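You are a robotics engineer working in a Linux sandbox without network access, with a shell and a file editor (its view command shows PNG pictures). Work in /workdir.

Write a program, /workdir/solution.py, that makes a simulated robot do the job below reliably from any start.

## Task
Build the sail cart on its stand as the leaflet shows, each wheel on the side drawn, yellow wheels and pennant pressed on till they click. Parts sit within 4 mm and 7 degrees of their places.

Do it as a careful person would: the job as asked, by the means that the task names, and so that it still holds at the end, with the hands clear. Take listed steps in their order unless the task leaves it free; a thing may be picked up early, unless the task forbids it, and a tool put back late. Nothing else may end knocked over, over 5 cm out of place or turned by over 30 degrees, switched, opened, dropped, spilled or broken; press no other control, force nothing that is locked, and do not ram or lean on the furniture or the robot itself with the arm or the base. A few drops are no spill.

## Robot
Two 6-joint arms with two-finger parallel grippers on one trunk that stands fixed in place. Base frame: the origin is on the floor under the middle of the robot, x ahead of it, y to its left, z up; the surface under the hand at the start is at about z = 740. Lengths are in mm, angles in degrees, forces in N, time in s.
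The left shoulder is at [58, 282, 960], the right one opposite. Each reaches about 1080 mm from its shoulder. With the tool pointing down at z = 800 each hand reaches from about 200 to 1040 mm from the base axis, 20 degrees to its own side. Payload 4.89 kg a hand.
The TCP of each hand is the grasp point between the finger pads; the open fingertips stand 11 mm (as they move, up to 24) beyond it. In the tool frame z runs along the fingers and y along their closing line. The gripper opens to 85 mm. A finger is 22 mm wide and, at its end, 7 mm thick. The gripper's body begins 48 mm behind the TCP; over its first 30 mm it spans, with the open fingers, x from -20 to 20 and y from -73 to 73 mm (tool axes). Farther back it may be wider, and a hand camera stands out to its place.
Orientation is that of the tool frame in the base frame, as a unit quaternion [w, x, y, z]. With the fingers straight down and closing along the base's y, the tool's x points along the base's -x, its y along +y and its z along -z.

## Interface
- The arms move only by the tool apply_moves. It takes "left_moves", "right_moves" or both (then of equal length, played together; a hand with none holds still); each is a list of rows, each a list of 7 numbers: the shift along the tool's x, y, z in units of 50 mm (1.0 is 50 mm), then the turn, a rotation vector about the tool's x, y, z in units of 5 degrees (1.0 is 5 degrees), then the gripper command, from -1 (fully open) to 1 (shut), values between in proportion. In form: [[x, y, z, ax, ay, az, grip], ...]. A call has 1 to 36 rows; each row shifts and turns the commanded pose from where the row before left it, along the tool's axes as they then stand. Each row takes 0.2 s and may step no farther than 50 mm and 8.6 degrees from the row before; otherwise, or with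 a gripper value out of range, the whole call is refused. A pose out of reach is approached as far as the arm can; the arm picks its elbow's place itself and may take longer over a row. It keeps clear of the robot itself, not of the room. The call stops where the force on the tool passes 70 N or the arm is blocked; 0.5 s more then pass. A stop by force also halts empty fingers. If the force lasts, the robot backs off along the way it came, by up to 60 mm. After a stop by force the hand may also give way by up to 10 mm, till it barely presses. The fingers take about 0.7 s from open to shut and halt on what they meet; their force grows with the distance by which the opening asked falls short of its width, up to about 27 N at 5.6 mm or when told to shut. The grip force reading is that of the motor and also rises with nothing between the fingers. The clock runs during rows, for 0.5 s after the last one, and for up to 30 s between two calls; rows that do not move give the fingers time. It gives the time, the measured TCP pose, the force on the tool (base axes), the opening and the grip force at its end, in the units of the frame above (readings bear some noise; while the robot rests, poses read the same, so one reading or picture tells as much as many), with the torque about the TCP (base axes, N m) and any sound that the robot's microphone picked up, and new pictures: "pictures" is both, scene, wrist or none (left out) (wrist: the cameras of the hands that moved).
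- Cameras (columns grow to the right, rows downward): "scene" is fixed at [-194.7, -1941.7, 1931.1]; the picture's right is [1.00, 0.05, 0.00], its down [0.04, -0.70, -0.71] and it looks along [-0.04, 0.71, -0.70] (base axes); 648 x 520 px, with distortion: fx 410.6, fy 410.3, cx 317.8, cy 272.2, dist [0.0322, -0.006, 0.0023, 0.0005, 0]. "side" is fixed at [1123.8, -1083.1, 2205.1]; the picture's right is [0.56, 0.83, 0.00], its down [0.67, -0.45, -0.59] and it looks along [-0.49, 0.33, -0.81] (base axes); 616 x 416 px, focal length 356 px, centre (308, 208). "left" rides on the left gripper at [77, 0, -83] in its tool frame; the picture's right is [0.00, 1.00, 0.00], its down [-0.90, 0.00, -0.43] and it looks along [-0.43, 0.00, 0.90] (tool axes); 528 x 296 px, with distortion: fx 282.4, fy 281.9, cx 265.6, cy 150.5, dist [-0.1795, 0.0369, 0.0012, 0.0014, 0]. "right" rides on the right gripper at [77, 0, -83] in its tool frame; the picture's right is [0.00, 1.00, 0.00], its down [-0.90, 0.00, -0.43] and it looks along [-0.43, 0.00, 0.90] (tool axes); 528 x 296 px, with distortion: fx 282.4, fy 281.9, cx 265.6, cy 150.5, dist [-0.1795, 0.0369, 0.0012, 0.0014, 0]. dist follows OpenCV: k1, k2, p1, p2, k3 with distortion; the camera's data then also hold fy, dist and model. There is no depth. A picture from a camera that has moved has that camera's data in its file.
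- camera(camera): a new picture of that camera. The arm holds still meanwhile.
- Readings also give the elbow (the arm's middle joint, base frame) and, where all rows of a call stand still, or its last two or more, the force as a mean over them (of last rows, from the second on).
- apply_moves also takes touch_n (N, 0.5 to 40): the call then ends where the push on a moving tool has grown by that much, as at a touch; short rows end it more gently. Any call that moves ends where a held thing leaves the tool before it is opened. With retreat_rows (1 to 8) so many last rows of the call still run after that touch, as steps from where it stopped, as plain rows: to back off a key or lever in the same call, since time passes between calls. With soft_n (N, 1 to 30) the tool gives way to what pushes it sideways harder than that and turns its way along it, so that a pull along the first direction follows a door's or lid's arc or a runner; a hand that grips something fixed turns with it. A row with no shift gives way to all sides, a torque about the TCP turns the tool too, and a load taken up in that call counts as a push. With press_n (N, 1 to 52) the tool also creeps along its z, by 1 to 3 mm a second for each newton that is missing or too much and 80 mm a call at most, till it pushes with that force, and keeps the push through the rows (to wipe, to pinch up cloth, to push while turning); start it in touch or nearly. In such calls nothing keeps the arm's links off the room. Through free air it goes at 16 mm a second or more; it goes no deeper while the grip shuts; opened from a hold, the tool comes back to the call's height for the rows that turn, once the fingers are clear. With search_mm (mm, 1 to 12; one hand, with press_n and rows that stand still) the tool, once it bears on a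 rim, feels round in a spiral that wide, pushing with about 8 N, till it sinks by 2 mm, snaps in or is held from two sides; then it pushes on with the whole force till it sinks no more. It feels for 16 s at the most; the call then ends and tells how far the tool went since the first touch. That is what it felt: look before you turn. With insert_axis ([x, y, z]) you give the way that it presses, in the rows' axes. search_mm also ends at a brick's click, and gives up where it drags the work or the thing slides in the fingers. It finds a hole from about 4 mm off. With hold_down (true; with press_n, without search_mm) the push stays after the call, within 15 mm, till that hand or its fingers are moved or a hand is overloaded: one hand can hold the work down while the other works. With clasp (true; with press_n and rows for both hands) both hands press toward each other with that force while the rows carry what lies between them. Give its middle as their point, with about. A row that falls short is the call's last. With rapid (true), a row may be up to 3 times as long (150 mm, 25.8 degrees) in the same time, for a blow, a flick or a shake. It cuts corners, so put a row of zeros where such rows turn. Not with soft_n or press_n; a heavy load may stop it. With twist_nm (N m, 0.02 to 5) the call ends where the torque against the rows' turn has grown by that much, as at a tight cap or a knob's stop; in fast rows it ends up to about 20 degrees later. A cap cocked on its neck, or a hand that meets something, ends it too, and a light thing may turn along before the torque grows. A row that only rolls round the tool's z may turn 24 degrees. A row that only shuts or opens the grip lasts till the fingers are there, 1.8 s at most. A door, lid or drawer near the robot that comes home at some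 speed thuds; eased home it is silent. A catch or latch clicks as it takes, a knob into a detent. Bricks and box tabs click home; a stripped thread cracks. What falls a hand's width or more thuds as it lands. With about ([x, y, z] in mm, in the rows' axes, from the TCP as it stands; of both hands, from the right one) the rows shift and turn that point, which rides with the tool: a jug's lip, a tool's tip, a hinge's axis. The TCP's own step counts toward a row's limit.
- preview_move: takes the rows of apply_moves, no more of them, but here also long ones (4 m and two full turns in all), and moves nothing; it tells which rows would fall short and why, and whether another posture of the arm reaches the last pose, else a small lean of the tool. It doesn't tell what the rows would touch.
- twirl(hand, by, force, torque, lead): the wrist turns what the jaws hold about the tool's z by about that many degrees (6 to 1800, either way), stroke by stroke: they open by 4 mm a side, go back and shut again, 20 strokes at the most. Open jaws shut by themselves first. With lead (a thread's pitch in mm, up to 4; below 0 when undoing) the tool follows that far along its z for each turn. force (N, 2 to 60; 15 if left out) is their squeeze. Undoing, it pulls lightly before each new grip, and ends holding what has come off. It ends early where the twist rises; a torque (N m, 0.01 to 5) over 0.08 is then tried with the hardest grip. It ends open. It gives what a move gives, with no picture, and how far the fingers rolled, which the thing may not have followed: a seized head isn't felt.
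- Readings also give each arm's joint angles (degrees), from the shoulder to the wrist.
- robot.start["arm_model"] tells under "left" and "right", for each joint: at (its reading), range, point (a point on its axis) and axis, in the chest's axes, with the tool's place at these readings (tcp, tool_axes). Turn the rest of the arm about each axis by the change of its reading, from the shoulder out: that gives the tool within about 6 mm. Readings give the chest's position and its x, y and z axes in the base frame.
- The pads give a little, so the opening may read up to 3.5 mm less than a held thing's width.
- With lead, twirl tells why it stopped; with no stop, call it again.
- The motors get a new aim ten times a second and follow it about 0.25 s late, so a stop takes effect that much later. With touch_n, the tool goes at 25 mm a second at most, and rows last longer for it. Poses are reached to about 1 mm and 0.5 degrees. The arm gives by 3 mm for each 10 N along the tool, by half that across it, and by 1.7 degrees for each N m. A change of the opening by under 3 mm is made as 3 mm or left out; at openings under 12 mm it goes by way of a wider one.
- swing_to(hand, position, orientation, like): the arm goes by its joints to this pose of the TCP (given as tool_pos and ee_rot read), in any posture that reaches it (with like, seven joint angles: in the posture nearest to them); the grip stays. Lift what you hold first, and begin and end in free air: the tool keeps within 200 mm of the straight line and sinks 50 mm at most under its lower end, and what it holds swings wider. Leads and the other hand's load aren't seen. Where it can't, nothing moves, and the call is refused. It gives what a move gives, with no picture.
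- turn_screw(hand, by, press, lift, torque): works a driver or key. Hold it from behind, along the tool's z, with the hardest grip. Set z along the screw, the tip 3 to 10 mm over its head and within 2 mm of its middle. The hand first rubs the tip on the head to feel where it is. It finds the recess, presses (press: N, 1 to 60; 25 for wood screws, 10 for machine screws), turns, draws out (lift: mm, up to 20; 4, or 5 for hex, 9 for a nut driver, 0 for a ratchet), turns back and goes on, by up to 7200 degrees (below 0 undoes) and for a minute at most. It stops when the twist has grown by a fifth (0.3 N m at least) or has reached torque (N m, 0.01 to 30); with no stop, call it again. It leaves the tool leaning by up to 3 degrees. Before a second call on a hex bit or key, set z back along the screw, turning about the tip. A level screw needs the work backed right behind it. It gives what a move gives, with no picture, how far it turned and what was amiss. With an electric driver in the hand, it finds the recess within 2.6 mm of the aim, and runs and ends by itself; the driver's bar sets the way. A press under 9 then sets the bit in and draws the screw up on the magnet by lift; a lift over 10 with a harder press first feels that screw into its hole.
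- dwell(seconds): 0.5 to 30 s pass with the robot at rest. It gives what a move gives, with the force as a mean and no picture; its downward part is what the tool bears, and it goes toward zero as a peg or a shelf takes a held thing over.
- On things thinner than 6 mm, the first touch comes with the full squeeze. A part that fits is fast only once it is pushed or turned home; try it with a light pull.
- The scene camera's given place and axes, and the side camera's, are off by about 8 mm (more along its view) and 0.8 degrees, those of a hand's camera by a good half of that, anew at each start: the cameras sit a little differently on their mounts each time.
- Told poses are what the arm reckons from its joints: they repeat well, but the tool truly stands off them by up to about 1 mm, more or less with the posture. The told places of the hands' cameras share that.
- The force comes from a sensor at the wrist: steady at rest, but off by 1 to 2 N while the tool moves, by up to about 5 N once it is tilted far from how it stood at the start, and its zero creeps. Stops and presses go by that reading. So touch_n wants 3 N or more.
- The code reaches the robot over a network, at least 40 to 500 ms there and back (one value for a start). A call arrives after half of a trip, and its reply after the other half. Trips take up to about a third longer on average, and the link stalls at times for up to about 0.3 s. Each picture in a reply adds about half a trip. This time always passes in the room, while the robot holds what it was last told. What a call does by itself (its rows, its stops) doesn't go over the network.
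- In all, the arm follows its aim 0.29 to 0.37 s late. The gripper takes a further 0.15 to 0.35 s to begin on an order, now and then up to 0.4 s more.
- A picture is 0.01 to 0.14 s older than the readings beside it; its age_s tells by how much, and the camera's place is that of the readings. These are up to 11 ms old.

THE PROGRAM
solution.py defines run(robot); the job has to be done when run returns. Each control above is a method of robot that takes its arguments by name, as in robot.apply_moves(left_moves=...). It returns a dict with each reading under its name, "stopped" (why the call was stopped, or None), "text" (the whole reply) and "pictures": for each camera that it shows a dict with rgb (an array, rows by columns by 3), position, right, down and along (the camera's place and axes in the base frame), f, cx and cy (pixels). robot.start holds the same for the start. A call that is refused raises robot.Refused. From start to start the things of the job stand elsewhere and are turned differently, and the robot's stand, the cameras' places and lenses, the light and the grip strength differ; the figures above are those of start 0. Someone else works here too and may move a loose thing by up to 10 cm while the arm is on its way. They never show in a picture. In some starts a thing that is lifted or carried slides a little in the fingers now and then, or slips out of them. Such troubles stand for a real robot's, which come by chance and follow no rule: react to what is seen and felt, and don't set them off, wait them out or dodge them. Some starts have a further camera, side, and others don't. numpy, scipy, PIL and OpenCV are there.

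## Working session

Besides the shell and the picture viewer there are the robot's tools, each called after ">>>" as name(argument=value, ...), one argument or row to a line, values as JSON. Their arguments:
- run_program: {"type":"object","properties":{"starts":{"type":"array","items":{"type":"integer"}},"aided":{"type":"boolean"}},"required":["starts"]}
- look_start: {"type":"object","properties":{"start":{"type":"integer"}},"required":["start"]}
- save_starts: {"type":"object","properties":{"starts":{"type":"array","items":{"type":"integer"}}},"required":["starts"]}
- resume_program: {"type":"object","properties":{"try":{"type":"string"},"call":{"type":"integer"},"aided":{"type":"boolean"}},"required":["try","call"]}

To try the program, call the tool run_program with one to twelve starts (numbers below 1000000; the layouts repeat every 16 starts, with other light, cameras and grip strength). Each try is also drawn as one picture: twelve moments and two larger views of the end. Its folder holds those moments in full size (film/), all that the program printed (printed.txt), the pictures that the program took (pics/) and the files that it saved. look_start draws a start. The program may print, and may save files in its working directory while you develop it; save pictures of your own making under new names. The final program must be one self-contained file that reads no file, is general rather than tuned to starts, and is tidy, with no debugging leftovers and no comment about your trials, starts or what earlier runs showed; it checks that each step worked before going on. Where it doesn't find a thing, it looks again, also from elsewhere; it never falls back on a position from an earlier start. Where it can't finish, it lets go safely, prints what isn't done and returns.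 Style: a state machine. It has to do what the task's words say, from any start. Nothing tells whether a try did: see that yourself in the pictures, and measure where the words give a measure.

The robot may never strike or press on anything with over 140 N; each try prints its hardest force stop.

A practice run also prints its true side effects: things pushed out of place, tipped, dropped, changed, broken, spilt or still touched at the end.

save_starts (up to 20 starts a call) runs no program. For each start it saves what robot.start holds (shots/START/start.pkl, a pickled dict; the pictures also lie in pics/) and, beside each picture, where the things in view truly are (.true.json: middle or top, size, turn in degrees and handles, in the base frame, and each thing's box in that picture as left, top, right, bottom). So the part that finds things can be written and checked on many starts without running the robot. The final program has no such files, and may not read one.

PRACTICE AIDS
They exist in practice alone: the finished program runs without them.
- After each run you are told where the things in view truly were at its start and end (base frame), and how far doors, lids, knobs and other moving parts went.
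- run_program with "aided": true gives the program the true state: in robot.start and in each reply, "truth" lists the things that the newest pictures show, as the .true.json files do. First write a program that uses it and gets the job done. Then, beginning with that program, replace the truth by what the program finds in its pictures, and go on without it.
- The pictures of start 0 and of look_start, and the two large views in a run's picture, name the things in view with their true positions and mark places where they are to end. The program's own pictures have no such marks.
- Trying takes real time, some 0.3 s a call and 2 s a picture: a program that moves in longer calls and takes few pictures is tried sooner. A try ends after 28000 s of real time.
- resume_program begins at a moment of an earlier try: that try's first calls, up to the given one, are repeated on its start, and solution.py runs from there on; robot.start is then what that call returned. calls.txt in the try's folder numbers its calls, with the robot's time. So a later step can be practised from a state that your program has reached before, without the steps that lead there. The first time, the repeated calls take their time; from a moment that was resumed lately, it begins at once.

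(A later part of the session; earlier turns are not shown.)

```bash
cd /workdir; ls; wc -l src/*.py; cat build.sh; cat src/8_job.py
```

```text
bak
build.sh
crop.py
dev
dv.py
e.py
ed.py
fake.py
lg.sh
lib.py
log.txt
m1.py
m2.py
m3.py
m4.py
mk.sh
mont.py
pics
pv.py
rs.py
runs
shots
sm.sh
solution.py
src
start0
t1.py
t10.py
t11.py
t12.py
t13.py
t14.py
t15.py
t16.py
t17.py
t18.py
t19.py
t2.py
t20.py
t21.py
t22.py
t23.py
t24.py
t25.py
t3.py
t4.py
t5.py
t6.py
t7.py
t8.py
t9.py
tr.py
v
x_drop.py
x_fine.py
x_order.py
x_prev.py
x_survey.py
   215 src/1_geo.py
   172 src/2_models.py
    63 src/3_kin.py
   349 src/4_vision.py
   310 src/5_world.py
   252 src/6_grasp.py
   300 src/7_rig.py
   486 src/8_job.py
   212 src/hooks.py
  2359 total
#!/bin/sh
# sh build.sh [dev [extra.py]] : concatenates the sources into solution.py and lib.py (for offline tests)
cd /workdir
cat src/[1-9]_*.py > lib.py
if [ "$1" = dev ]; then cat lib.py src/hooks.py $2 > solution.py; elif [ "$1" = final ]; then cp lib.py solution.py; fi


# ---------------------------------------------------------------- the state machine

PATIENCE = 90
PUSHED, CLICKING, ON_AXLE = (AXLE, BEAD, WHEEL, PENNANT), (WHEEL, PENNANT), (BEAD, WHEEL)
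BOARD_SPOTS = (110, -90), (110, 90), (340, 90), (340, -90), (-150, -90), (-150, 90), (-390, 90), (-390, -90)
TABLE_SPOTS = (0, -160), (350, -160), (560, -90), (560, 120), (420, 260), (-420, 260), (-560, 120), (-560, -90), (-350, -160)


def lane(part):
    """The space, in the cart's frame, that has to be free of loose things for a part to be fitted."""
    x = part.goal[0, 3]
    spans = {AXLE: [(44, -168, -25)], BEAD: [(26, 25, 90), (20, -95, -25)], WHEEL: [(44, 25, 92), (20, -95, -25)]}
    return [Shape([Solid(box((x - w, x + w), (near, far), (-48, 60)))]) for w, near, far in spans.get(part.kind, [])]


class Job(Rig):
    """Each state is a method that does its step, checks it, and gives the next state."""

    def __init__(self, robot):
        super().__init__(robot)
        self.part = self.choice = self.passing = self.worker = None
        self.pictures, self.sought, self.park_it = [], [], False
        self.centrings, self.stock_due = 0, 3

    def run(self):
        """Steps through the states; after a failed step it recovers, and where it makes no headway it gives up."""
        state, steps, left = self.survey, 0, len(self.parts)
        while state:
            try:
                state = state()
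            except Exception as trouble:
                print(f'{state.__name__}: {trouble}')
                state = {self.give_up: self.finish, self.finish: None}.get(state, self.recover)
            steps, left = steps + 1 if len(self.to_do()) == left else 0, len(self.to_do())
            if steps == PATIENCE and state:
                state = self.give_up
        if left:
            print('Not done:', ', '.join(part.kind.name for part in self.to_do()))

    # ---- helpers

    def to_do(self):
        return [part for part in self.parts if not part.done]

    def lanes(self, parts):
        return [(shape, self.cart.pose) for part in parts for shape in lane(part)]

    def blockers(self):
        """The loose parts that lie in the lane of the one at hand."""
        return [part for part in self.loose() if gaps(apply(part.pose, part.kind.shape.cloud), self.lanes([self.part])).min() < 2]

    def way_in(self):
        return inward(self.part, self.target(self.part))

    def seat_tool(self, short):
        """The tool pose that puts the held part so far short of its target."""
        part = self.part
        return moved(alike(part.kind, self.target(part), part.pose) @ inv(part.place), -self.way_in() * short)

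    def shortfall(self):
        return self.misfit(self.part)[0]

    def is_in(self, part):
        """Whether a part is on its way in or home, rather than lying loose."""
        short, beside, turned = self.misfit(part)
        depth = abs(part.kind.travel) - 2 if part.kind in PUSHED else 3
        play, slant = {BEAD: (9, 180), WHEEL: (3, 6)}.get(part.kind, (6, 12))
        return -4 < short < depth and beside < play and turned < slant

    def examine(self, part):
        """Takes two close pictures of a loose part; tells whether they show it."""
        hand = self.nearer_hand(part.centre)
        self.go_home(self.other(hand))
        self.ready(hand, 85)
        self.worker, self.pictures = hand, self.view_part(hand, part, [])
        self.pictures += self.view_part(hand, part, self.pictures)
        return bool(self.pictures) and self.sight(part, self.pictures)

    def leads(self, part):
        """Yields poses at which a missing part may lie, looking farther and farther afield."""
        rounds = [(BOARD_SPOTS, -Z), (TABLE_SPOTS, -Z), (BOARD_SPOTS, Y - Z), (BOARD_SPOTS, -Y - Z)]
        if part.last_seen is not None:
            spot = apply(inv(self.cart.stand), part.last_seen)[:2]
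            rounds = [(spot + [(0, -60), (0, 60)], -Z), (spot + [(-90, 0), (90, 0)], 0.5 * X - Z), *rounds]
        if part.kind in HOMES and part.last_seen is None:
            yield self.cart.stand @ HOMES[part.kind]
        tried = []
        for spots, slant in rounds:
            pictures = self.overviews(spots, slant)
            for least in 0.6, 0.3:
                for T in self.finds(part.kind, pictures, least):
                    if all(norm(apply(T, part.kind.centre) - place) > 15 for place in tried):
                        tried.append(apply(T, part.kind.centre))
                        yield T

    def grip(self, hand, grasp):
        """Shuts the fingers, and opens them again unless they hold something of the grasp's width."""
        self.fingers(hand, 0)
        if not max(grasp.width - 4, 0.8) < hand.opening < grasp.width + 3:
            self.fingers(hand, spread(grasp.width, 3))
            raise Trouble(f'the {self.part.kind.name} is not between the fingers')

    def let_go(self, hand, carrier):
        """Opens the fingers, leaves the part to the other hand, the cart or the room, and draws the hand back."""
        part = self.held(hand)
        part.put(part.pose, carrier)
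        hand.refuge = backed(hand.aim, STANDOFF)
        self.fingers(hand, spread(hand.opening + 0.5, 4))
        self.slide(hand, hand.refuge, 8)

    def put_away(self, hand):
        """Sets the held part down on free board."""
        part = self.held(hand)
        tool = self.parking(part, self.lanes(self.to_do()))
        if tool is None:
            raise Trouble(f'no place to set the {part.kind.name} down')
        self.travel(hand, moved(tool, 15 * Z))
        self.feel(hand, moved(tool, -4 * Z), 4, 2)
        self.slide(hand, hand.pose)
        self.let_go(hand, None)

    def lay_on(self, choices, way, run_up):
        """Sets a hand's shut fingertips just behind a part, by the first choice that it can get to; gives the hand, if any."""
        for _, hand, _, tool in choices[:6]:
            self.ready(hand, 0)
            if self.reach(hand, moved(tool, -run_up * way)):
                hand.refuge = hand.aim
                self.slide(hand, moved(tool, -2 * way), 4)
                return hand

    def get_behind(self, hands, part, beside=None):
        """Makes one of the hands ready to push a part the rest of its way in; gives that hand."""
        way, middle = inward(part, self.target(part)), part.pose[:3, 3] + 5 * Z * (part.kind is BEAD)
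        hand = self.lay_on(self.presses(hands, part, middle, way, max(self.misfit(part)[0], 0), 14, beside), way, 14)
        if not hand:
            raise Trouble(f'no room to push the {part.kind.name}')
        return hand

    def back_up(self, hand, axle, depth):
        """Pushes an axle home with the fingertips and leaves them behind it, clear of the other hand that comes so much nearer."""
        way, other, short = inward(axle, self.target(axle)), self.other(hand), max(self.misfit(axle)[0], 0)
        self.get_behind([hand], axle, [(other.shape, moved(other.pose, -way * d)) for d in (0, depth)])
        self.feel(hand, moved(hand.aim, way * (short + 1.8)), 5, 1.3)
        axle.put(moved(axle.pose, way * short), self.cart)

    def taker_tool(self):
        """The tool pose for taking the held part over that leaves the most room between the hands; None if there is too little."""
        part, shifts = self.part, np.mgrid[-1.5:1.6:0.5, 0:1, -1.5:1.6:0.5].reshape(3, -1).T
        tools = part.pose @ self.passing.tool @ pose(shifts)
        room = gap_between(part.grasp.width, self.passing.taker.grasp.width, inv(part.carrier.pose) @ tools, 0)
        best = (np.minimum(room, 1.5) - 0.3 * norm(shifts)).argmax()
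        return tools[best] if room[best] > 0.4 else None

    def press_home(self, hand):
        """Pushes in small steps till the part clicks; behind a wheel the other hand pushes back."""
        part, way, helper = self.part, self.way_in(), self.other(hand)
        pushes = {hand: way, helper: -way} if part.kind is WHEEL else {hand: way}
        for _ in range(14):
            if 'snap' in self.heard or abs(hand.force @ way) > 36:
                break
            paths = {each: [moved(each.aim, push * step) for step in (1.1, 2.2, 2.2)] for each, push in pushes.items()}
            if self.call(paths)['stopped']:
                break
        part.clicked = 'snap' in self.heard
        self.call({each: [moved(each.pose, -0.5 * push)] * 2 for each, push in pushes.items()})

    # ---- states

    def survey(self):
        """Finds the chassis, calibrates both hand cameras on it, and looks the board over for the parts."""
        for hand in self.hands:
            hand.camera = Camera() if self.setbacks else hand.camera
        T = self.cart and self.cart.stand
        if T is None:
            T = self.find_cart([self.snap(hand, self.robot.start['pictures'][hand.name]) for hand in self.hands])
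        for x, y in (450, 250), (550, 350), (380, 300):
            if T is None:
                for hand in self.hands:
                    self.slide(hand, pose((x, y * SIDE[hand.name], 1100), DOWN), 40)
                T = self.find_cart([self.snap(hand) for hand in self.hands])
        if T is None:
            raise Trouble('the chassis cannot be found')
        self.cart = Cart(T)
        self.agree_on_cart([self.calibrate(hand) for hand in self.hands])
        self.identify(self.overviews(BOARD_SPOTS))
        self.surveyed, self.setbacks = True, 0
        return self.choose

    def choose(self):
        """Takes up the next part of the leaflet; but first one that is missing, or a loose one that lies in its way."""
        if not self.to_do():
            return self.finish
        if self.setbacks >= self.stock_due:
            return self.take_stock
        self.part, self.park_it = self.to_do()[0], False
        missing = [part for part in self.to_do() if part.place is None and (part is self.part or part not in self.sought)]
        if missing:
            self.part = missing[0]
            return self.search
        twin = next((part for part in self.blockers() if part.kind is self.part.kind), None)
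        if twin and not self.part.carrier:
            self.part.place, twin.place = twin.place, self.part.place
        blocker = next((part for part in self.blockers() if part is not self.part), None)
        if blocker:
            self.part, self.park_it = blocker, True
        return self.check if self.part.carrier else self.inspect

    def take_stock(self):
        """Looks the board over anew, since something may have been moved into the way."""
        self.stock_due = self.setbacks + 3
        pictures = self.overviews(BOARD_SPOTS)
        for part in self.loose():
            chosen = self.best_pictures(part.kind, part.centre, pictures, self.things(part))
            if chosen and part.kind not in HOMES and not self.sight(part, chosen):
                part.lose()
        self.identify(pictures)
        return self.choose

    def search(self):
        """Looks for a missing part, and takes a close look at whatever may be it."""
        part = self.part
        for T in self.leads(part):
            part.put(T)
            if self.examine(part):
                return self.choose
            part.lose()
        self.sought.append(part)
        return self.give_up if self.sought.count(part) > 1 else self.choose

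    def inspect(self):
        """Looks at the part from close by."""
        part = self.part
        if not self.examine(part):
            part.lose()
            return self.choose
        if part is self.to_do()[0] and self.is_in(part):
            part.put(part.pose, self.cart)
            return self.check
        return self.plan

    def plan(self):
        """Finds a way to take the part and fit it; failing that, to lay it or its neighbour elsewhere first."""
        part = self.part
        self.leeway = np.clip(apply(inv(self.cart.stand), part.points)[:, 1].max() + 20 - LEAFLET.low[1], 0, 60)
        self.choice = None if self.park_it else self.plan_pick(part)
        if not self.choice:
            self.setbacks += not self.park_it
            self.choice, self.park_it = cheapest(self.picks(part)), True
        if self.choice:
            return self.pick
        for other in sorted(self.loose(), key=lambda other: norm(other.centre - part.centre))[1:4]:
            if self.picks(other) and self.picks(part, other):
                self.part = other
                return self.inspect
        return self.nudge

    def nudge(self):
        """Pushes a part that the fingers cannot get round into the open."""
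        part, self.setbacks = self.part, self.setbacks + 1
        for hand in self.hands:
            self.go_home(hand)
        for way, length, choices in islice(self.nudges(part), 8):
            hand = self.lay_on(choices, way, 4)
            if hand:
                self.feel(hand, moved(hand.aim, way * (length + 2)), 6, 2.5)
                part.put(moved(part.pose, (hand.pose - hand.refuge)[:3, 3] - 4 * way))
                self.slide(hand, hand.refuge)
                return self.choose
        raise Trouble(f'no way to take the {part.kind.name}')

    def pick(self):
        """Goes to the part, takes a last look, grips it and lifts it."""
        part, (_, hand, grasp, tool) = self.part, self.choice
        self.go_home(self.other(hand))
        self.ready(hand, grasp.opening)
        self.travel(hand, backed(tool, STANDOFF))
        hand.refuge, grip, picture = hand.aim, inv(part.pose) @ tool, self.snap(hand)
        if not (self.still_there(part, picture) and self.sight(part, [picture, *self.pictures])):
            return self.inspect
        if norm((part.pose @ grip - tool)[:3, 3]) > 4:
            return self.inspect
        tool = part.pose @ grip
        self.slide(hand, backed(tool, 12), 6, touch_n=10)
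        if self.feel(hand, tool, 8, 3) and norm((hand.pose - tool)[:3, 3]) > 2:
            raise Trouble(f'the fingers met something on the way to the {part.kind.name}')
        self.grip(hand, grasp)
        part.grasp, hand.refuge = grasp, moved(hand.aim, Z * (38 if part.kind in (MAST, SAIL) else 20))
        part.put(part.pose, hand)
        self.slide(hand, hand.refuge, 8)
        return self.set_down if self.park_it else self.carry

    def set_down(self):
        """Lays the held part on free board, to be taken anew later."""
        self.put_away(self.part.carrier)
        return self.choose

    def carry(self):
        """Brings the held part to its place, or to where the other hand can take it over."""
        part, hand = self.part, self.part.carrier
        self.go_home(self.other(hand))
        found = self.plan_carry(part)
        if not found:
            self.setbacks += 1
            return self.set_down
        choice, self.passing = found
        if self.passing:
            self.travel(hand, self.passing.place @ inv(part.place))
            return self.hand_over
        self.travel(hand, moved(choice.tool, -self.way_in() * (abs(part.kind.travel) + HOVER)))
        return self.align

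    def hand_over(self):
        """Measures the part in the hand, and has the other hand take it."""
        part, giver, taker = self.part, self.part.carrier, self.other(self.part.carrier)
        self.ready(taker, 85)
        pictures = [self.snap(giver)]
        pictures += self.view_part(taker, part, pictures)
        if not self.sight(part, pictures):
            raise Trouble(f'the {part.kind.name} is not seen in the hand')
        grasp, tool = self.passing.taker.grasp, self.taker_tool()
        self.ready(taker, spread(grasp.width, 5))
        if tool is None or not self.reach(taker, backed(tool, STANDOFF)):
            raise Trouble('the hands have no room for the hand-over')
        taker.refuge = taker.aim
        tool = self.taker_tool() if self.sight(part, [self.snap(taker), self.snap(giver), *pictures[1:]]) else None
        if tool is None:
            raise Trouble(f'the {part.kind.name} has shifted in the hand')
        self.slide(taker, backed(tool, 14))
        if self.feel(taker, tool, 5, 2.5):
            raise Trouble('the hands met in the hand-over')
        self.grip(taker, grasp)
        part.grasp, taker.refuge = grasp, None
        self.let_go(giver, taker)
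        return self.carry

    def align(self):
        """Measures the held part and its place with both hands' cameras."""
        part, hand, helper = self.part, self.part.carrier, self.other(self.part.carrier)
        way, length = self.way_in(), abs(part.kind.travel)
        joint = apply(self.target(part), part.kind.mouth) - way * length
        points = joint + np.vstack([ring(9, -1, 8), ring(7, -HOVER, 8), ring(2, 0, 4)]) @ turn_onto(Z, way).T
        self.ready(helper, 85)
        pictures = [self.snap(hand)]
        telling = pictures * bool(pictures[0].shows(points[-4:], [(part.kind.shape, part.pose)]).all())
        for _ in range(2):
            picture = self.look(helper, points, [], novelty(joint, telling + pictures[1:], way))
            pictures += [picture] * bool(picture)
        if len(pictures) < 2 or not self.measure(pictures, part):
            raise Trouble(f'the {part.kind.name} is not seen in the hand')
        change = untwist(inv(hand.pose) @ self.seat_tool(length + HOVER))
        return self.insert if norm(change[:3]) < 5 and norm(change[3:]) < (8 if part.kind is BEAD else 4) else self.carry

    def insert(self):
        """Puts the part in, feeling for what stops it; the other hand keeps an axle from backing out."""
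        part, hand, helper = self.part, self.part.carrier, self.other(self.part.carrier)
        length = abs(part.kind.travel)
        if part.kind in ON_AXLE:
            self.back_up(helper, part.base, self.shortfall() + 2)
        else:
            self.go_home(helper)
        way, hand.refuge, self.heard = self.way_in(), self.seat_tool(length + HOVER), ''
        self.slide(hand, hand.refuge, 5)
        self.settle(hand, self.seat_tool(length + 1.5), way)
        for force in 3.5, 4.5:
            if self.shortfall() > length - 2.5:
                self.feel(hand, moved(hand.aim, way * (self.shortfall() - length + 5.5)), force, 1.1)
        if self.shortfall() > length - 2.5:
            self.call({hand: [hand.aim] * 3}, press_n=6, search_mm=2.5, insert_axis=(way @ hand.aim[:3, :3]).tolist())
        if self.shortfall() > length - 2.5:
            raise Trouble(f'the {part.kind.name} does not go in')
        ends = moved(hand.aim, np.outer(np.linspace(self.shortfall() + 0.3, 0, 12), way))
        end = ends[(clearance(hand.shape, ends, self.obstacles(part)) > 0).argmax()]
        if norm((end - hand.aim)[:3, 3]) > 0.8:
            self.feel(hand, end, 6, 4 if length > 30 else 1.2)
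        if self.shortfall() > max(length / 2, 7) + 2 * (part.kind is BEAD):
            raise Trouble(f'the {part.kind.name} sticks on its way in')
        if part.kind in CLICKING:
            self.press_home(hand)
        return self.release

    def release(self):
        """Leaves the part on the cart."""
        part, hand, helper = self.part, self.part.carrier, self.other(self.part.carrier)
        self.worker, short = hand, max(self.shortfall(), 0) * (part.kind in PUSHED)
        self.let_go(hand, self.cart)
        part.put(moved(self.target(part), -self.way_in() * short), self.cart)
        if part.kind in ON_AXLE:
            self.slide(helper, helper.refuge)
        return self.check

    def check(self):
        """Looks whether the part sits where it should."""
        part, hand = self.part, self.worker
        pictures, slack = [self.snap(hand)], 2.7 + 3 * min(self.setbacks, 4) * (part.kind is BEAD)
        self.go_home(self.other(hand))
        for _ in range(2):
            pictures += self.view_part(hand, part, pictures)
            seen = self.measure(pictures, part)
            home = seen and self.is_in(part) and self.shortfall() < slack
            if part.clicked or home and part.kind not in CLICKING:
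                part.put(alike(part.kind, part.pose, self.target(part)) if home else self.target(part), self.cart)
                part.done, self.setbacks, self.centrings, self.stock_due = True, 0, 0, 3
                last_click = part.kind in CLICKING and all(each.kind is not WHEEL for each in self.to_do())
                return self.review if last_click or abs(self.cart.creep) > 6 else self.choose
        self.setbacks += 1
        if seen and self.is_in(part):
            return self.push if self.setbacks < self.stock_due else self.choose
        part.put(part.pose) if seen else part.lose()
        return self.choose

    def push(self):
        """Pushes a part that isn't quite home the rest of the way with the fingertips."""
        part, way, depth = self.part, self.way_in(), max(self.shortfall(), 0)
        for hand in self.hands:
            self.go_home(hand)
        self.worker = hand = self.get_behind(self.hands, part)
        pushers, self.heard = [hand], ''
        if part.kind in ON_AXLE:
            pushers.append(self.other(hand))
            self.back_up(pushers[1], part.base, depth + 4)
        self.feel(hand, moved(hand.aim, way * (depth + 2)), 6, 1.3)
        if part.kind in CLICKING:
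            self.press_home(hand)
        part.put(self.target(part), self.cart)
        for hand in pushers:
            self.slide(hand, hand.refuge)
        return self.check

    def review(self):
        """Looks whether the chassis still lies in the middle of its stand, on which it creeps as parts are pressed on."""
        cart = self.cart
        picture = self.look(self.worker, apply(cart.pose, CHASSIS.cloud[::90]), [cart], lambda views: 6 * views[:, 2, 2])
        self.measure_cart([picture] if picture else [self.snap(self.worker)])
        return self.centre if abs(cart.creep) > (1.5 if self.to_do() else 2.5) and self.centrings < 3 else self.choose

    def centre(self):
        """Pushes the chassis back to the middle of its stand."""
        cart, self.centrings = self.cart, self.centrings + 1
        way, length = -np.sign(cart.creep) * cart.pose[:3, 0], abs(cart.creep)
        for hand in self.hands:
            self.go_home(hand)
        middle, corner = apply(cart.pose, [(0, 0, -6), (0, 21, -6)])
        choices = self.presses(self.hands, cart, middle, way, length, 14) or self.presses(self.hands, cart, corner, way, length, 14)
        hand = self.lay_on(choices, way, 14)
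        if not hand:
            return self.choose
        self.feel(hand, moved(hand.aim, way * (length + 2)), 6, 1.3)
        cart.pose, self.worker = moved(cart.pose, way * length), hand
        self.slide(hand, hand.refuge)
        return self.review

    def recover(self):
        """Backs the hands off from what they were at, and goes on with the part that is held, or from the start of a step."""
        held = next((part for part in self.parts if part.carrier in self.hands), None)
        self.setbacks += self.part is None or self.part.place is not None
        for hand in sorted(self.hands, key=lambda hand: bool(self.held(hand))):
            refuge, hand.refuge = hand.refuge, None
            if hand.order == 1 and hand.opening > 1 and not self.held(hand):
                self.fingers(hand, spread(hand.opening, 4))
            if refuge is not None:
                self.slide(hand, refuge, 8)
        if not self.surveyed:
            return self.survey
        if held:
            self.part = held
            return self.set_down if self.park_it or self.setbacks % (6 if held.kind in HOMES else 3) == 0 else self.carry
        return self.choose

    def give_up(self):
        """Lays down what the hands hold."""
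        for hand in self.hands:
            if self.held(hand):
                self.go_home(self.other(hand))
                self.put_away(hand)
        return self.finish

    def finish(self):
        """Takes the hands clear."""
        for hand in self.hands if self.cart else ():
            self.go_home(hand)


def run(robot):
    Job(robot).run()
```

```bash
cd /workdir; cat src/7_rig.py
```

```text
# ---------------------------------------------------------------- moving and looking

class Rig(Planner):
    """The robot in its world: plays paths, works the fingers, takes pictures and keeps track of the parts."""

    def __init__(self, robot):
        super().__init__(robot.start)
        self.robot, self.heard = robot, ''

    def call(self, paths, **options):
        """One call of apply_moves that takes the hands through these poses; gives the reply."""
        reply = self.robot.apply_moves(**{hand.name + '_moves': hand.rows(poses) for hand, poses in paths.items()}, **options)
        for hand in self.hands:
            hand.read(reply)
            if hand in paths:
                hand.aim = hand.pose if reply['stopped'] or 'press_n' in options else paths[hand][-1]
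        self.heard += str(reply.get('heard'))
        for hand in self.hands:
            part, why = self.held(hand), reply['stopped'] or ''
            if part and (hand.opening < 0.3 * part.grasp.width or 'left the tool' in why and hand.name + ' hand' in why):
                part.lose()
                raise Trouble(f'the {part.kind.name} left the fingers')
        return reply

    def can_follow(self, hand, path):
        """Asks the robot whether the arm can keep to a path."""
        rows = path and hand.rows(path[::-1][::len(path) // 36 + 1][::-1])
        return not rows or 'short by' not in self.robot.preview_move(**{hand.name + '_moves': rows})['text']

    def play(self, hand, poses, **options):
        """Moves the hand through poses in free air; half of what it ends off by is made up for in the next move."""
        poses, off = [*poses, poses[-1]] if len(poses) else [], 0
        for i in range(0, len(poses), 36):
            stopped = self.call({hand: poses[i:i + 36]}, **options)['stopped']
            off = norm((hand.pose - hand.aim)[:3, 3])
            if stopped or off > (8 if i + 36 >= len(poses) else 15):
                hand.aim = hand.pose
                raise Trouble(stopped or f'the {hand.name} hand fell short')
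        hand.aim = hand.pose if off > 3 else line(hand.aim, hand.pose, 2)[0]

    def slide(self, hand, goal, stride=15., **options):
        """Moves the hand straight to the goal."""
        self.play(hand, leg(hand, hand.aim, goal, stride), **options)

    def reach(self, hand, goal):
        """Takes the hand to the goal through free air; tells whether there was a way."""
        path = self.route(hand, goal)
        path = self.route(hand, goal, 1.5) if path is None else path
        if path is not None:
            hand.refuge = None
            self.play(hand, path)
        return path is not None

    def go_home(self, hand):
        """Takes the hand to its resting place, or as far towards it as it can get."""
        for _ in range(3):
            if norm(hand.aim[:3, 3] - hand.home[:3, 3]) < 5 or self.reach(hand, hand.home):
                return
            shifts = [40 * Z - 60 * X, 80 * Z, 80 * SIDE[hand.name] * Y, -40 * hand.aim[:3, 2], -40 * X, 25 * Z]
            if not any(self.reach(hand, moved(hand.aim, shift)) for shift in shifts):
                return

    def travel(self, hand, goal):
        """Takes the hand to the goal; if there is no way, the hands draw back first."""
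        other = self.other(hand)
        if not self.reach(hand, goal):
            self.go_home(hand)
            if not self.held(other):
                self.go_home(other)
            if not self.reach(hand, goal):
                raise Trouble(f'no free way for the {hand.name} hand')

    def fingers(self, hand, opening):
        order = float(np.clip(1 - 2 * opening / 85, -1, 1))
        if order != hand.order:
            hand.order = order
            self.call({hand: [hand.aim]})

    def ready(self, hand, opening):
        """Sets an empty hand's opening where the fingers have room for it."""
        other = self.other(hand)
        for width in np.linspace(np.clip(hand.opening, 0, 85), opening, 4)[1:]:
            if clearance(gripper(round(width)), hand.pose[None], [*self.obstacles(), (other.shape, other.pose)])[0] < 2:
                self.go_home(hand)
        self.fingers(hand, opening)

    def snap(self, hand, data=None):
        data = data or self.robot.camera(camera=hand.name)['pictures'][hand.name]
        return Picture(data, hand.camera, [(h.shape, h.pose) for h in self.hands])

    def look(self, hand, points, subjects, wish, distances=(160, 200, 260)):
        """A picture of the points from the best place that the hand can get to; None if there is none."""
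        path = self.way_to_view(hand, points, subjects, wish, distances)
        if path is not None:
            hand.refuge = None
            self.play(hand, path)
            return self.snap(hand)

    def find_cart(self, pictures):
        """The chassis' pose from pictures of cameras not yet calibrated; None if it isn't in them."""
        best, found = 0.6, None
        for picture in pictures:
            for pixel, area, _ in sorted(blobs(picture, 'wood', 0), key=lambda blob: -blob[1])[:3]:
                place = picture.on_level(pixel, DECK_Z - 10)
                if area * (norm(place - picture.eye) / picture.f) ** 2 > 2500:
                    windows = [Window(picture, CART, place, 60, [])]
                    for T in candidates(CART, windows, place, attitudes(CART, [Z]), BOARD_Z, 3):
                        merit, T = refine(CART, [picture], windows, T, (15, 15, 3, 1, 1, 10), [])
                        if merit > best:
                            best, found = merit, level(T)
        return found

    def calibrate(self, hand):
        """Views the chassis from all sides, and fits its pose, the camera's mount and its colour cast."""
        def variety(views):
            alike = [np.einsum('nij,ij->n', views[:, :3, :3], picture.view[:3, :3]) for picture in pictures]
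            return np.max(alike, 0) + np.abs(views[:, 2, 2] + 0.7) if pictures else 6 * views[:, 2, 2]

        self.go_home(self.other(hand))
        pictures, T = [], self.cart.stand
        while len(pictures) < 5:
            picture = self.look(hand, apply(T, CHASSIS.cloud[::90]), [self.cart], variety, (190, 230))
            T = T if pictures or picture is None else self.find_cart([picture])
            if picture is None or T is None:
                raise Trouble('the chassis cannot be viewed')
            pictures.append(picture)
            cart = Unknown(pose((*T[:2, 3], DECK_Z), T[:3, :3]), (8, 8, 0.6, 0.15, 0.15, 2))
            share = fit(pictures, [(CHASSIS_ON_STAND, cart)], (), (14, 10, 6, 4, 2.5, 1.5, 1.5), True)[0]
            T = cart.value
        if share < 0.6:
            raise Trouble('the camera could not be calibrated')
        board = apply(T, np.mgrid[-200:200:12, -130:130:12, -48:-47].reshape(3, -1).T)
        colours = [p.rgb[tuple(p.project(board[p.shows(board, self.things(), 8)]).astype(int).T[::-1])] for p in pictures]
        hand.camera.gain = hand.camera.gain * BOARD_RGB / np.median(np.vstack(colours), 0)
        return T

    def agree_on_cart(self, poses):
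        """Sets the cart midway between where the two arms reckon it, and notes how far off each is."""
        self.cart = Cart(level(line(*poses, 2)[0]))
        for hand, T in zip(self.hands, poses):
            shift = self.cart.pose[:3, 3] - T[:3, 3]
            hand.camera.offset, hand.pose, hand.aim = hand.camera.offset + shift, moved(hand.pose, shift), moved(hand.aim, shift)

    def nearer_hand(self, place):
        return min(self.hands, key=lambda hand: norm(place - shoulder(hand.name)))

    def overviews(self, spots, slant=-Z):
        """Wide pictures of the table round spots in the stand's frame, each by the nearer hand."""
        pictures = []
        for spot in spots:
            points = apply(self.cart.stand, np.mgrid[-200:201:100, -60:61:60, -48:-47].reshape(3, -1).T + (*spot, 0))
            hand = self.nearer_hand(points.mean(0))
            self.go_home(self.other(hand))
            self.ready(hand, 85)
            pictures.append(self.look(hand, points, [self.cart, *self.parts], lambda views: angle(views[:, :3, 2], slant) / 15, (290,)))
        return [picture for picture in pictures if picture]

    def best_pictures(self, kind, place, pictures, bodies):
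        """Up to three of the pictures that show a place well and from different sides."""
        points = place + box(*[(-1, 1)] * 3) * min(kind.shape.radius / 2, 20) * (1, 1, 0.3)
        shares = {picture: picture.shows(points, bodies).mean() for picture in pictures}
        chosen, pictures = [], [picture for picture in pictures if shares[picture] > 0.4]
        while pictures and len(chosen) < 3:
            wish = novelty(place, chosen)
            chosen.append(min(pictures, key=lambda picture: wish(picture.view[None])[0] - 3 * shares[picture]))
            pictures.remove(chosen[-1])
        return chosen

    def sightings(self, kind, pictures):
        """Places on the table where the pictures show a kind's colour that nothing known explains, the likeliest first."""
        usual = sum(solid.volume for solid in kind.shape.solids if solid.colour == kind.colour) ** (2 / 3) * 1.5
        usual, places, things = {SAIL: 3000, BEAD: 130}.get(kind, usual), [], self.things()
        leaflet = self.cart.stand @ pose(40 * self.surveyed * Y)
        for picture in pictures:
            explained = picture.cover(things, lambda solid, _: solid.colour in (kind.colour, 'wood', 'timber', 'brown', None))
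            for pixel, area, length in blobs(picture, kind.colour, cv2.dilate(explained, np.ones((5, 5)))):
                place = picture.on_level(pixel, BOARD_Z + 8)
                scale, slant = norm(place - picture.eye) / picture.f, picture.ray(pixel) @ picture.view[:3, 2]
                size = area * scale ** 2 * slant ** 3 / usual
                near = gaps(place, [(TABLE, self.cart.stand)], 30) < 22 and gaps(place + 25 * Z, [(LEAFLET, leaflet)]) > 0
                if near and 0.15 < size < 4 and length * scale * slant ** 2 < 2.2 * kind.shape.radius:
                    places.append((place, 1 / (1 + np.log(size) ** 2)))
        groups = []
        while places:
            close = [[(q, w) for q, w in places if norm(p - q) < 5 + kind.shape.radius / 2] for p, _ in places]
            members, weights = zip(*max(close, key=lambda group: sum(w for _, w in group)))
            middle = np.average(members, 0, weights)
            chances = sum(picture.shows(middle[None], things)[0] for picture in pictures)
            groups.append((sum(weights) / (chances + 1), middle))
            places = [(p, w) for p, w in places if not any(p is q for q in members)]
        return [middle for _, middle in sorted(groups, key=lambda group: -group[0])]

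    def identify(self, pictures):
        """Finds the missing parts in the pictures, as far as they show."""
        for kind, home in HOMES.items():
            part, T = next(part for part in self.parts if part.kind is kind), self.cart.stand @ home
            chosen = self.best_pictures(kind, apply(T, kind.centre), pictures, self.things()) if part.place is None else []
            if chosen:
                windows = [Window(picture, kind, apply(T, kind.centre), 10, self.things()) for picture in chosen]
                merit, T = refine(kind, chosen, windows, T, (3, 3, 1, 2, 2, 6), self.things())
                if merit > 0.6:
                    part.put(T)
        for kind in SAIL, AXLE, WHEEL, SEAT, NOSE, MAST, PENNANT, BEAD:
            missing = [part for part in self.parts if part.kind is kind and part.place is None]
            for part, T in zip(missing, self.finds(kind, pictures, 0.6)):
                part.put(T)

    def finds(self, kind, pictures, least):
        """Yields poses of at least this merit at which the pictures show a part of this kind that isn't known yet."""
        for place in self.sightings(kind, pictures)[:8]:
            chosen = self.best_pictures(kind, place, pictures, self.things())
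            if chosen:
                merit, T = recognise(kind, chosen, place, self.things(), self.floors(place))
                if merit > least and (least < 0.5 or clearance(kind.shape, T[None], self.things())[0] > -3):
                    yield T

    def view_part(self, hand, part, pictures, axis=None):
        """A close picture of a part from a side that the pictures leave in doubt, in a list; empty if there is none."""
        distances = np.array([160, 200, 260]) + max(part.kind.shape.radius - 45, 0) * 2
        picture = self.look(hand, part.points, [part], novelty(part.centre, pictures, axis), distances)
        return [picture] if picture else []

    def spread_of(self, part):
        """How far a part may be from where it is thought to be, and the axes in which that is told."""
        if part.carrier in self.hands:
            return (4, 0.5, 4, 1, 10, 1), part.carrier.pose[:3, :3]
        if part.carrier is self.cart:
            return (2, 2, 3, 2, 2, 3), part.pose[:3, :3]
        resting = angle(part.kind.rests, part.pose[2, :3]).min() < 3 or part.kind.is_round and abs(part.pose[2, 2]) < 0.05
        return ((4, 4, 0.6, 0.5, 0.5, 8) if resting else (4, 4, 3, 5, 5, 8)), np.eye(3)

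    def sight(self, part, pictures):
        """Corrects a part's pose from the pictures, unless they don't show it there; tells whether they do."""
        kind, bodies, (spread, axes) = part.kind, self.things(part), self.spread_of(part)
        merit, T = relocate(kind, pictures, part.pose, spread, bodies, axes)
        shaded = kind is BEAD and part.carrier is not None
        if merit < 0.66 and not shaded and not part.done:
            rival, other = recognise(kind, pictures, part.centre, bodies, [] if part.carrier else self.floors(part.centre))
            merit, T = (rival, other) if rival > merit + 0.08 else (merit, T)
        seen = merit > (0.43 if shaded or kind is MAST else 0.55)
        if seen:
            part.put(alike(kind, T if part.carrier else self.grounded(kind, T), part.pose), part.carrier)
        return seen

    def still_there(self, part, picture):
        """Whether a new picture leaves it possible that the part is where it was."""
        bodies = self.things(part)
        windows = [Window(picture, part.kind, part.centre, 15, bodies)] * (part.kind is not BEAD)
        return (picture.shows(part.points, bodies).mean() < 0.3
                or refine(part.kind, [picture], windows, part.pose, (0.5,) * 6, bodies)[0] > 0.42)

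    def measure_cart(self, pictures):
        """Corrects the chassis' pose, allowing that it may have slid a good way along its stand."""
        best, known = 0.37, self.cart.pose
        found = known
        for shift in 0, -7, 7, -14, 14:
            self.cart.pose = level(known) @ pose(shift * X)
            cart = Unknown(self.cart.pose, (4, 1, 0.6, 1, 1, 1.5))
            share = fit(pictures, [(CHASSIS, cart)], self.things(self.cart), (12, 8, 5, 3, 2, 1.5))[0]
            if share > best + 0.03:
                best, found = share, cart.value
        self.cart.pose = found

    def measure(self, pictures, part):
        """Corrects the poses of a fitted part, or a held one and what it goes on, and of the chassis; tells whether it shows."""
        base, aloft = part.base if part.carrier in self.hands else None, part.kind in (SAIL, PENNANT)
        if not aloft:
            self.measure_cart(pictures)
        if part.kind is PENNANT:
            mast, sail = self.parts[-3:-1]
            self.sight(sail, pictures)
            mast.put(sail.pose @ inv(sail.goal) @ mast.goal, self.cart)
        elif base:
            self.sight(base, pictures)
        if not self.sight(part, pictures):
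            return False
        parts, unknowns = [part] + [base] * bool(base), [Unknown(self.cart.pose, (1, 1, 0.6, 0.5, 0.5, 0.5))]
        for each in parts:
            spread, axes = self.spread_of(each)
            unknowns.append(Unknown(each.pose, np.minimum(spread, 0.5 if each.done else 10), pose(each.centre, axes)))
        shapes = [CHASSIS] + [each.kind.shape for each in parts]
        fit(pictures, list(zip(shapes, unknowns)), self.things(self.cart, *parts), (3, 2, 1.5, 1.5))
        self.cart.pose = self.cart.pose if aloft else unknowns[0].value
        for each, unknown in zip(parts, unknowns[1:]):
            each.put(unknown.value, each.carrier)
        return True

    def feel(self, hand, goal, force, stride):
        """Moves the hand straight to the goal till it meets this force; tells whether it did."""
        count = int(np.clip(norm(goal[:3, 3] - hand.aim[:3, 3]) / stride, 1, 34))
        return bool(self.call({hand: [*line(hand.aim, goal, count), goal]}, touch_n=force)['stopped'])

    def settle(self, hand, goal, way):
        """Brings the hand onto the goal to a fraction of a millimetre across the way, by short steps along it."""
        for gap in 3.6, 2.4, 1.2, 0, 1.2, 0, 1.2, 0:
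            self.slide(hand, moved(goal, -gap * way))
            if not gap and norm(np.cross(way, (goal - hand.pose)[:3, 3])) < 0.25:
                break
```

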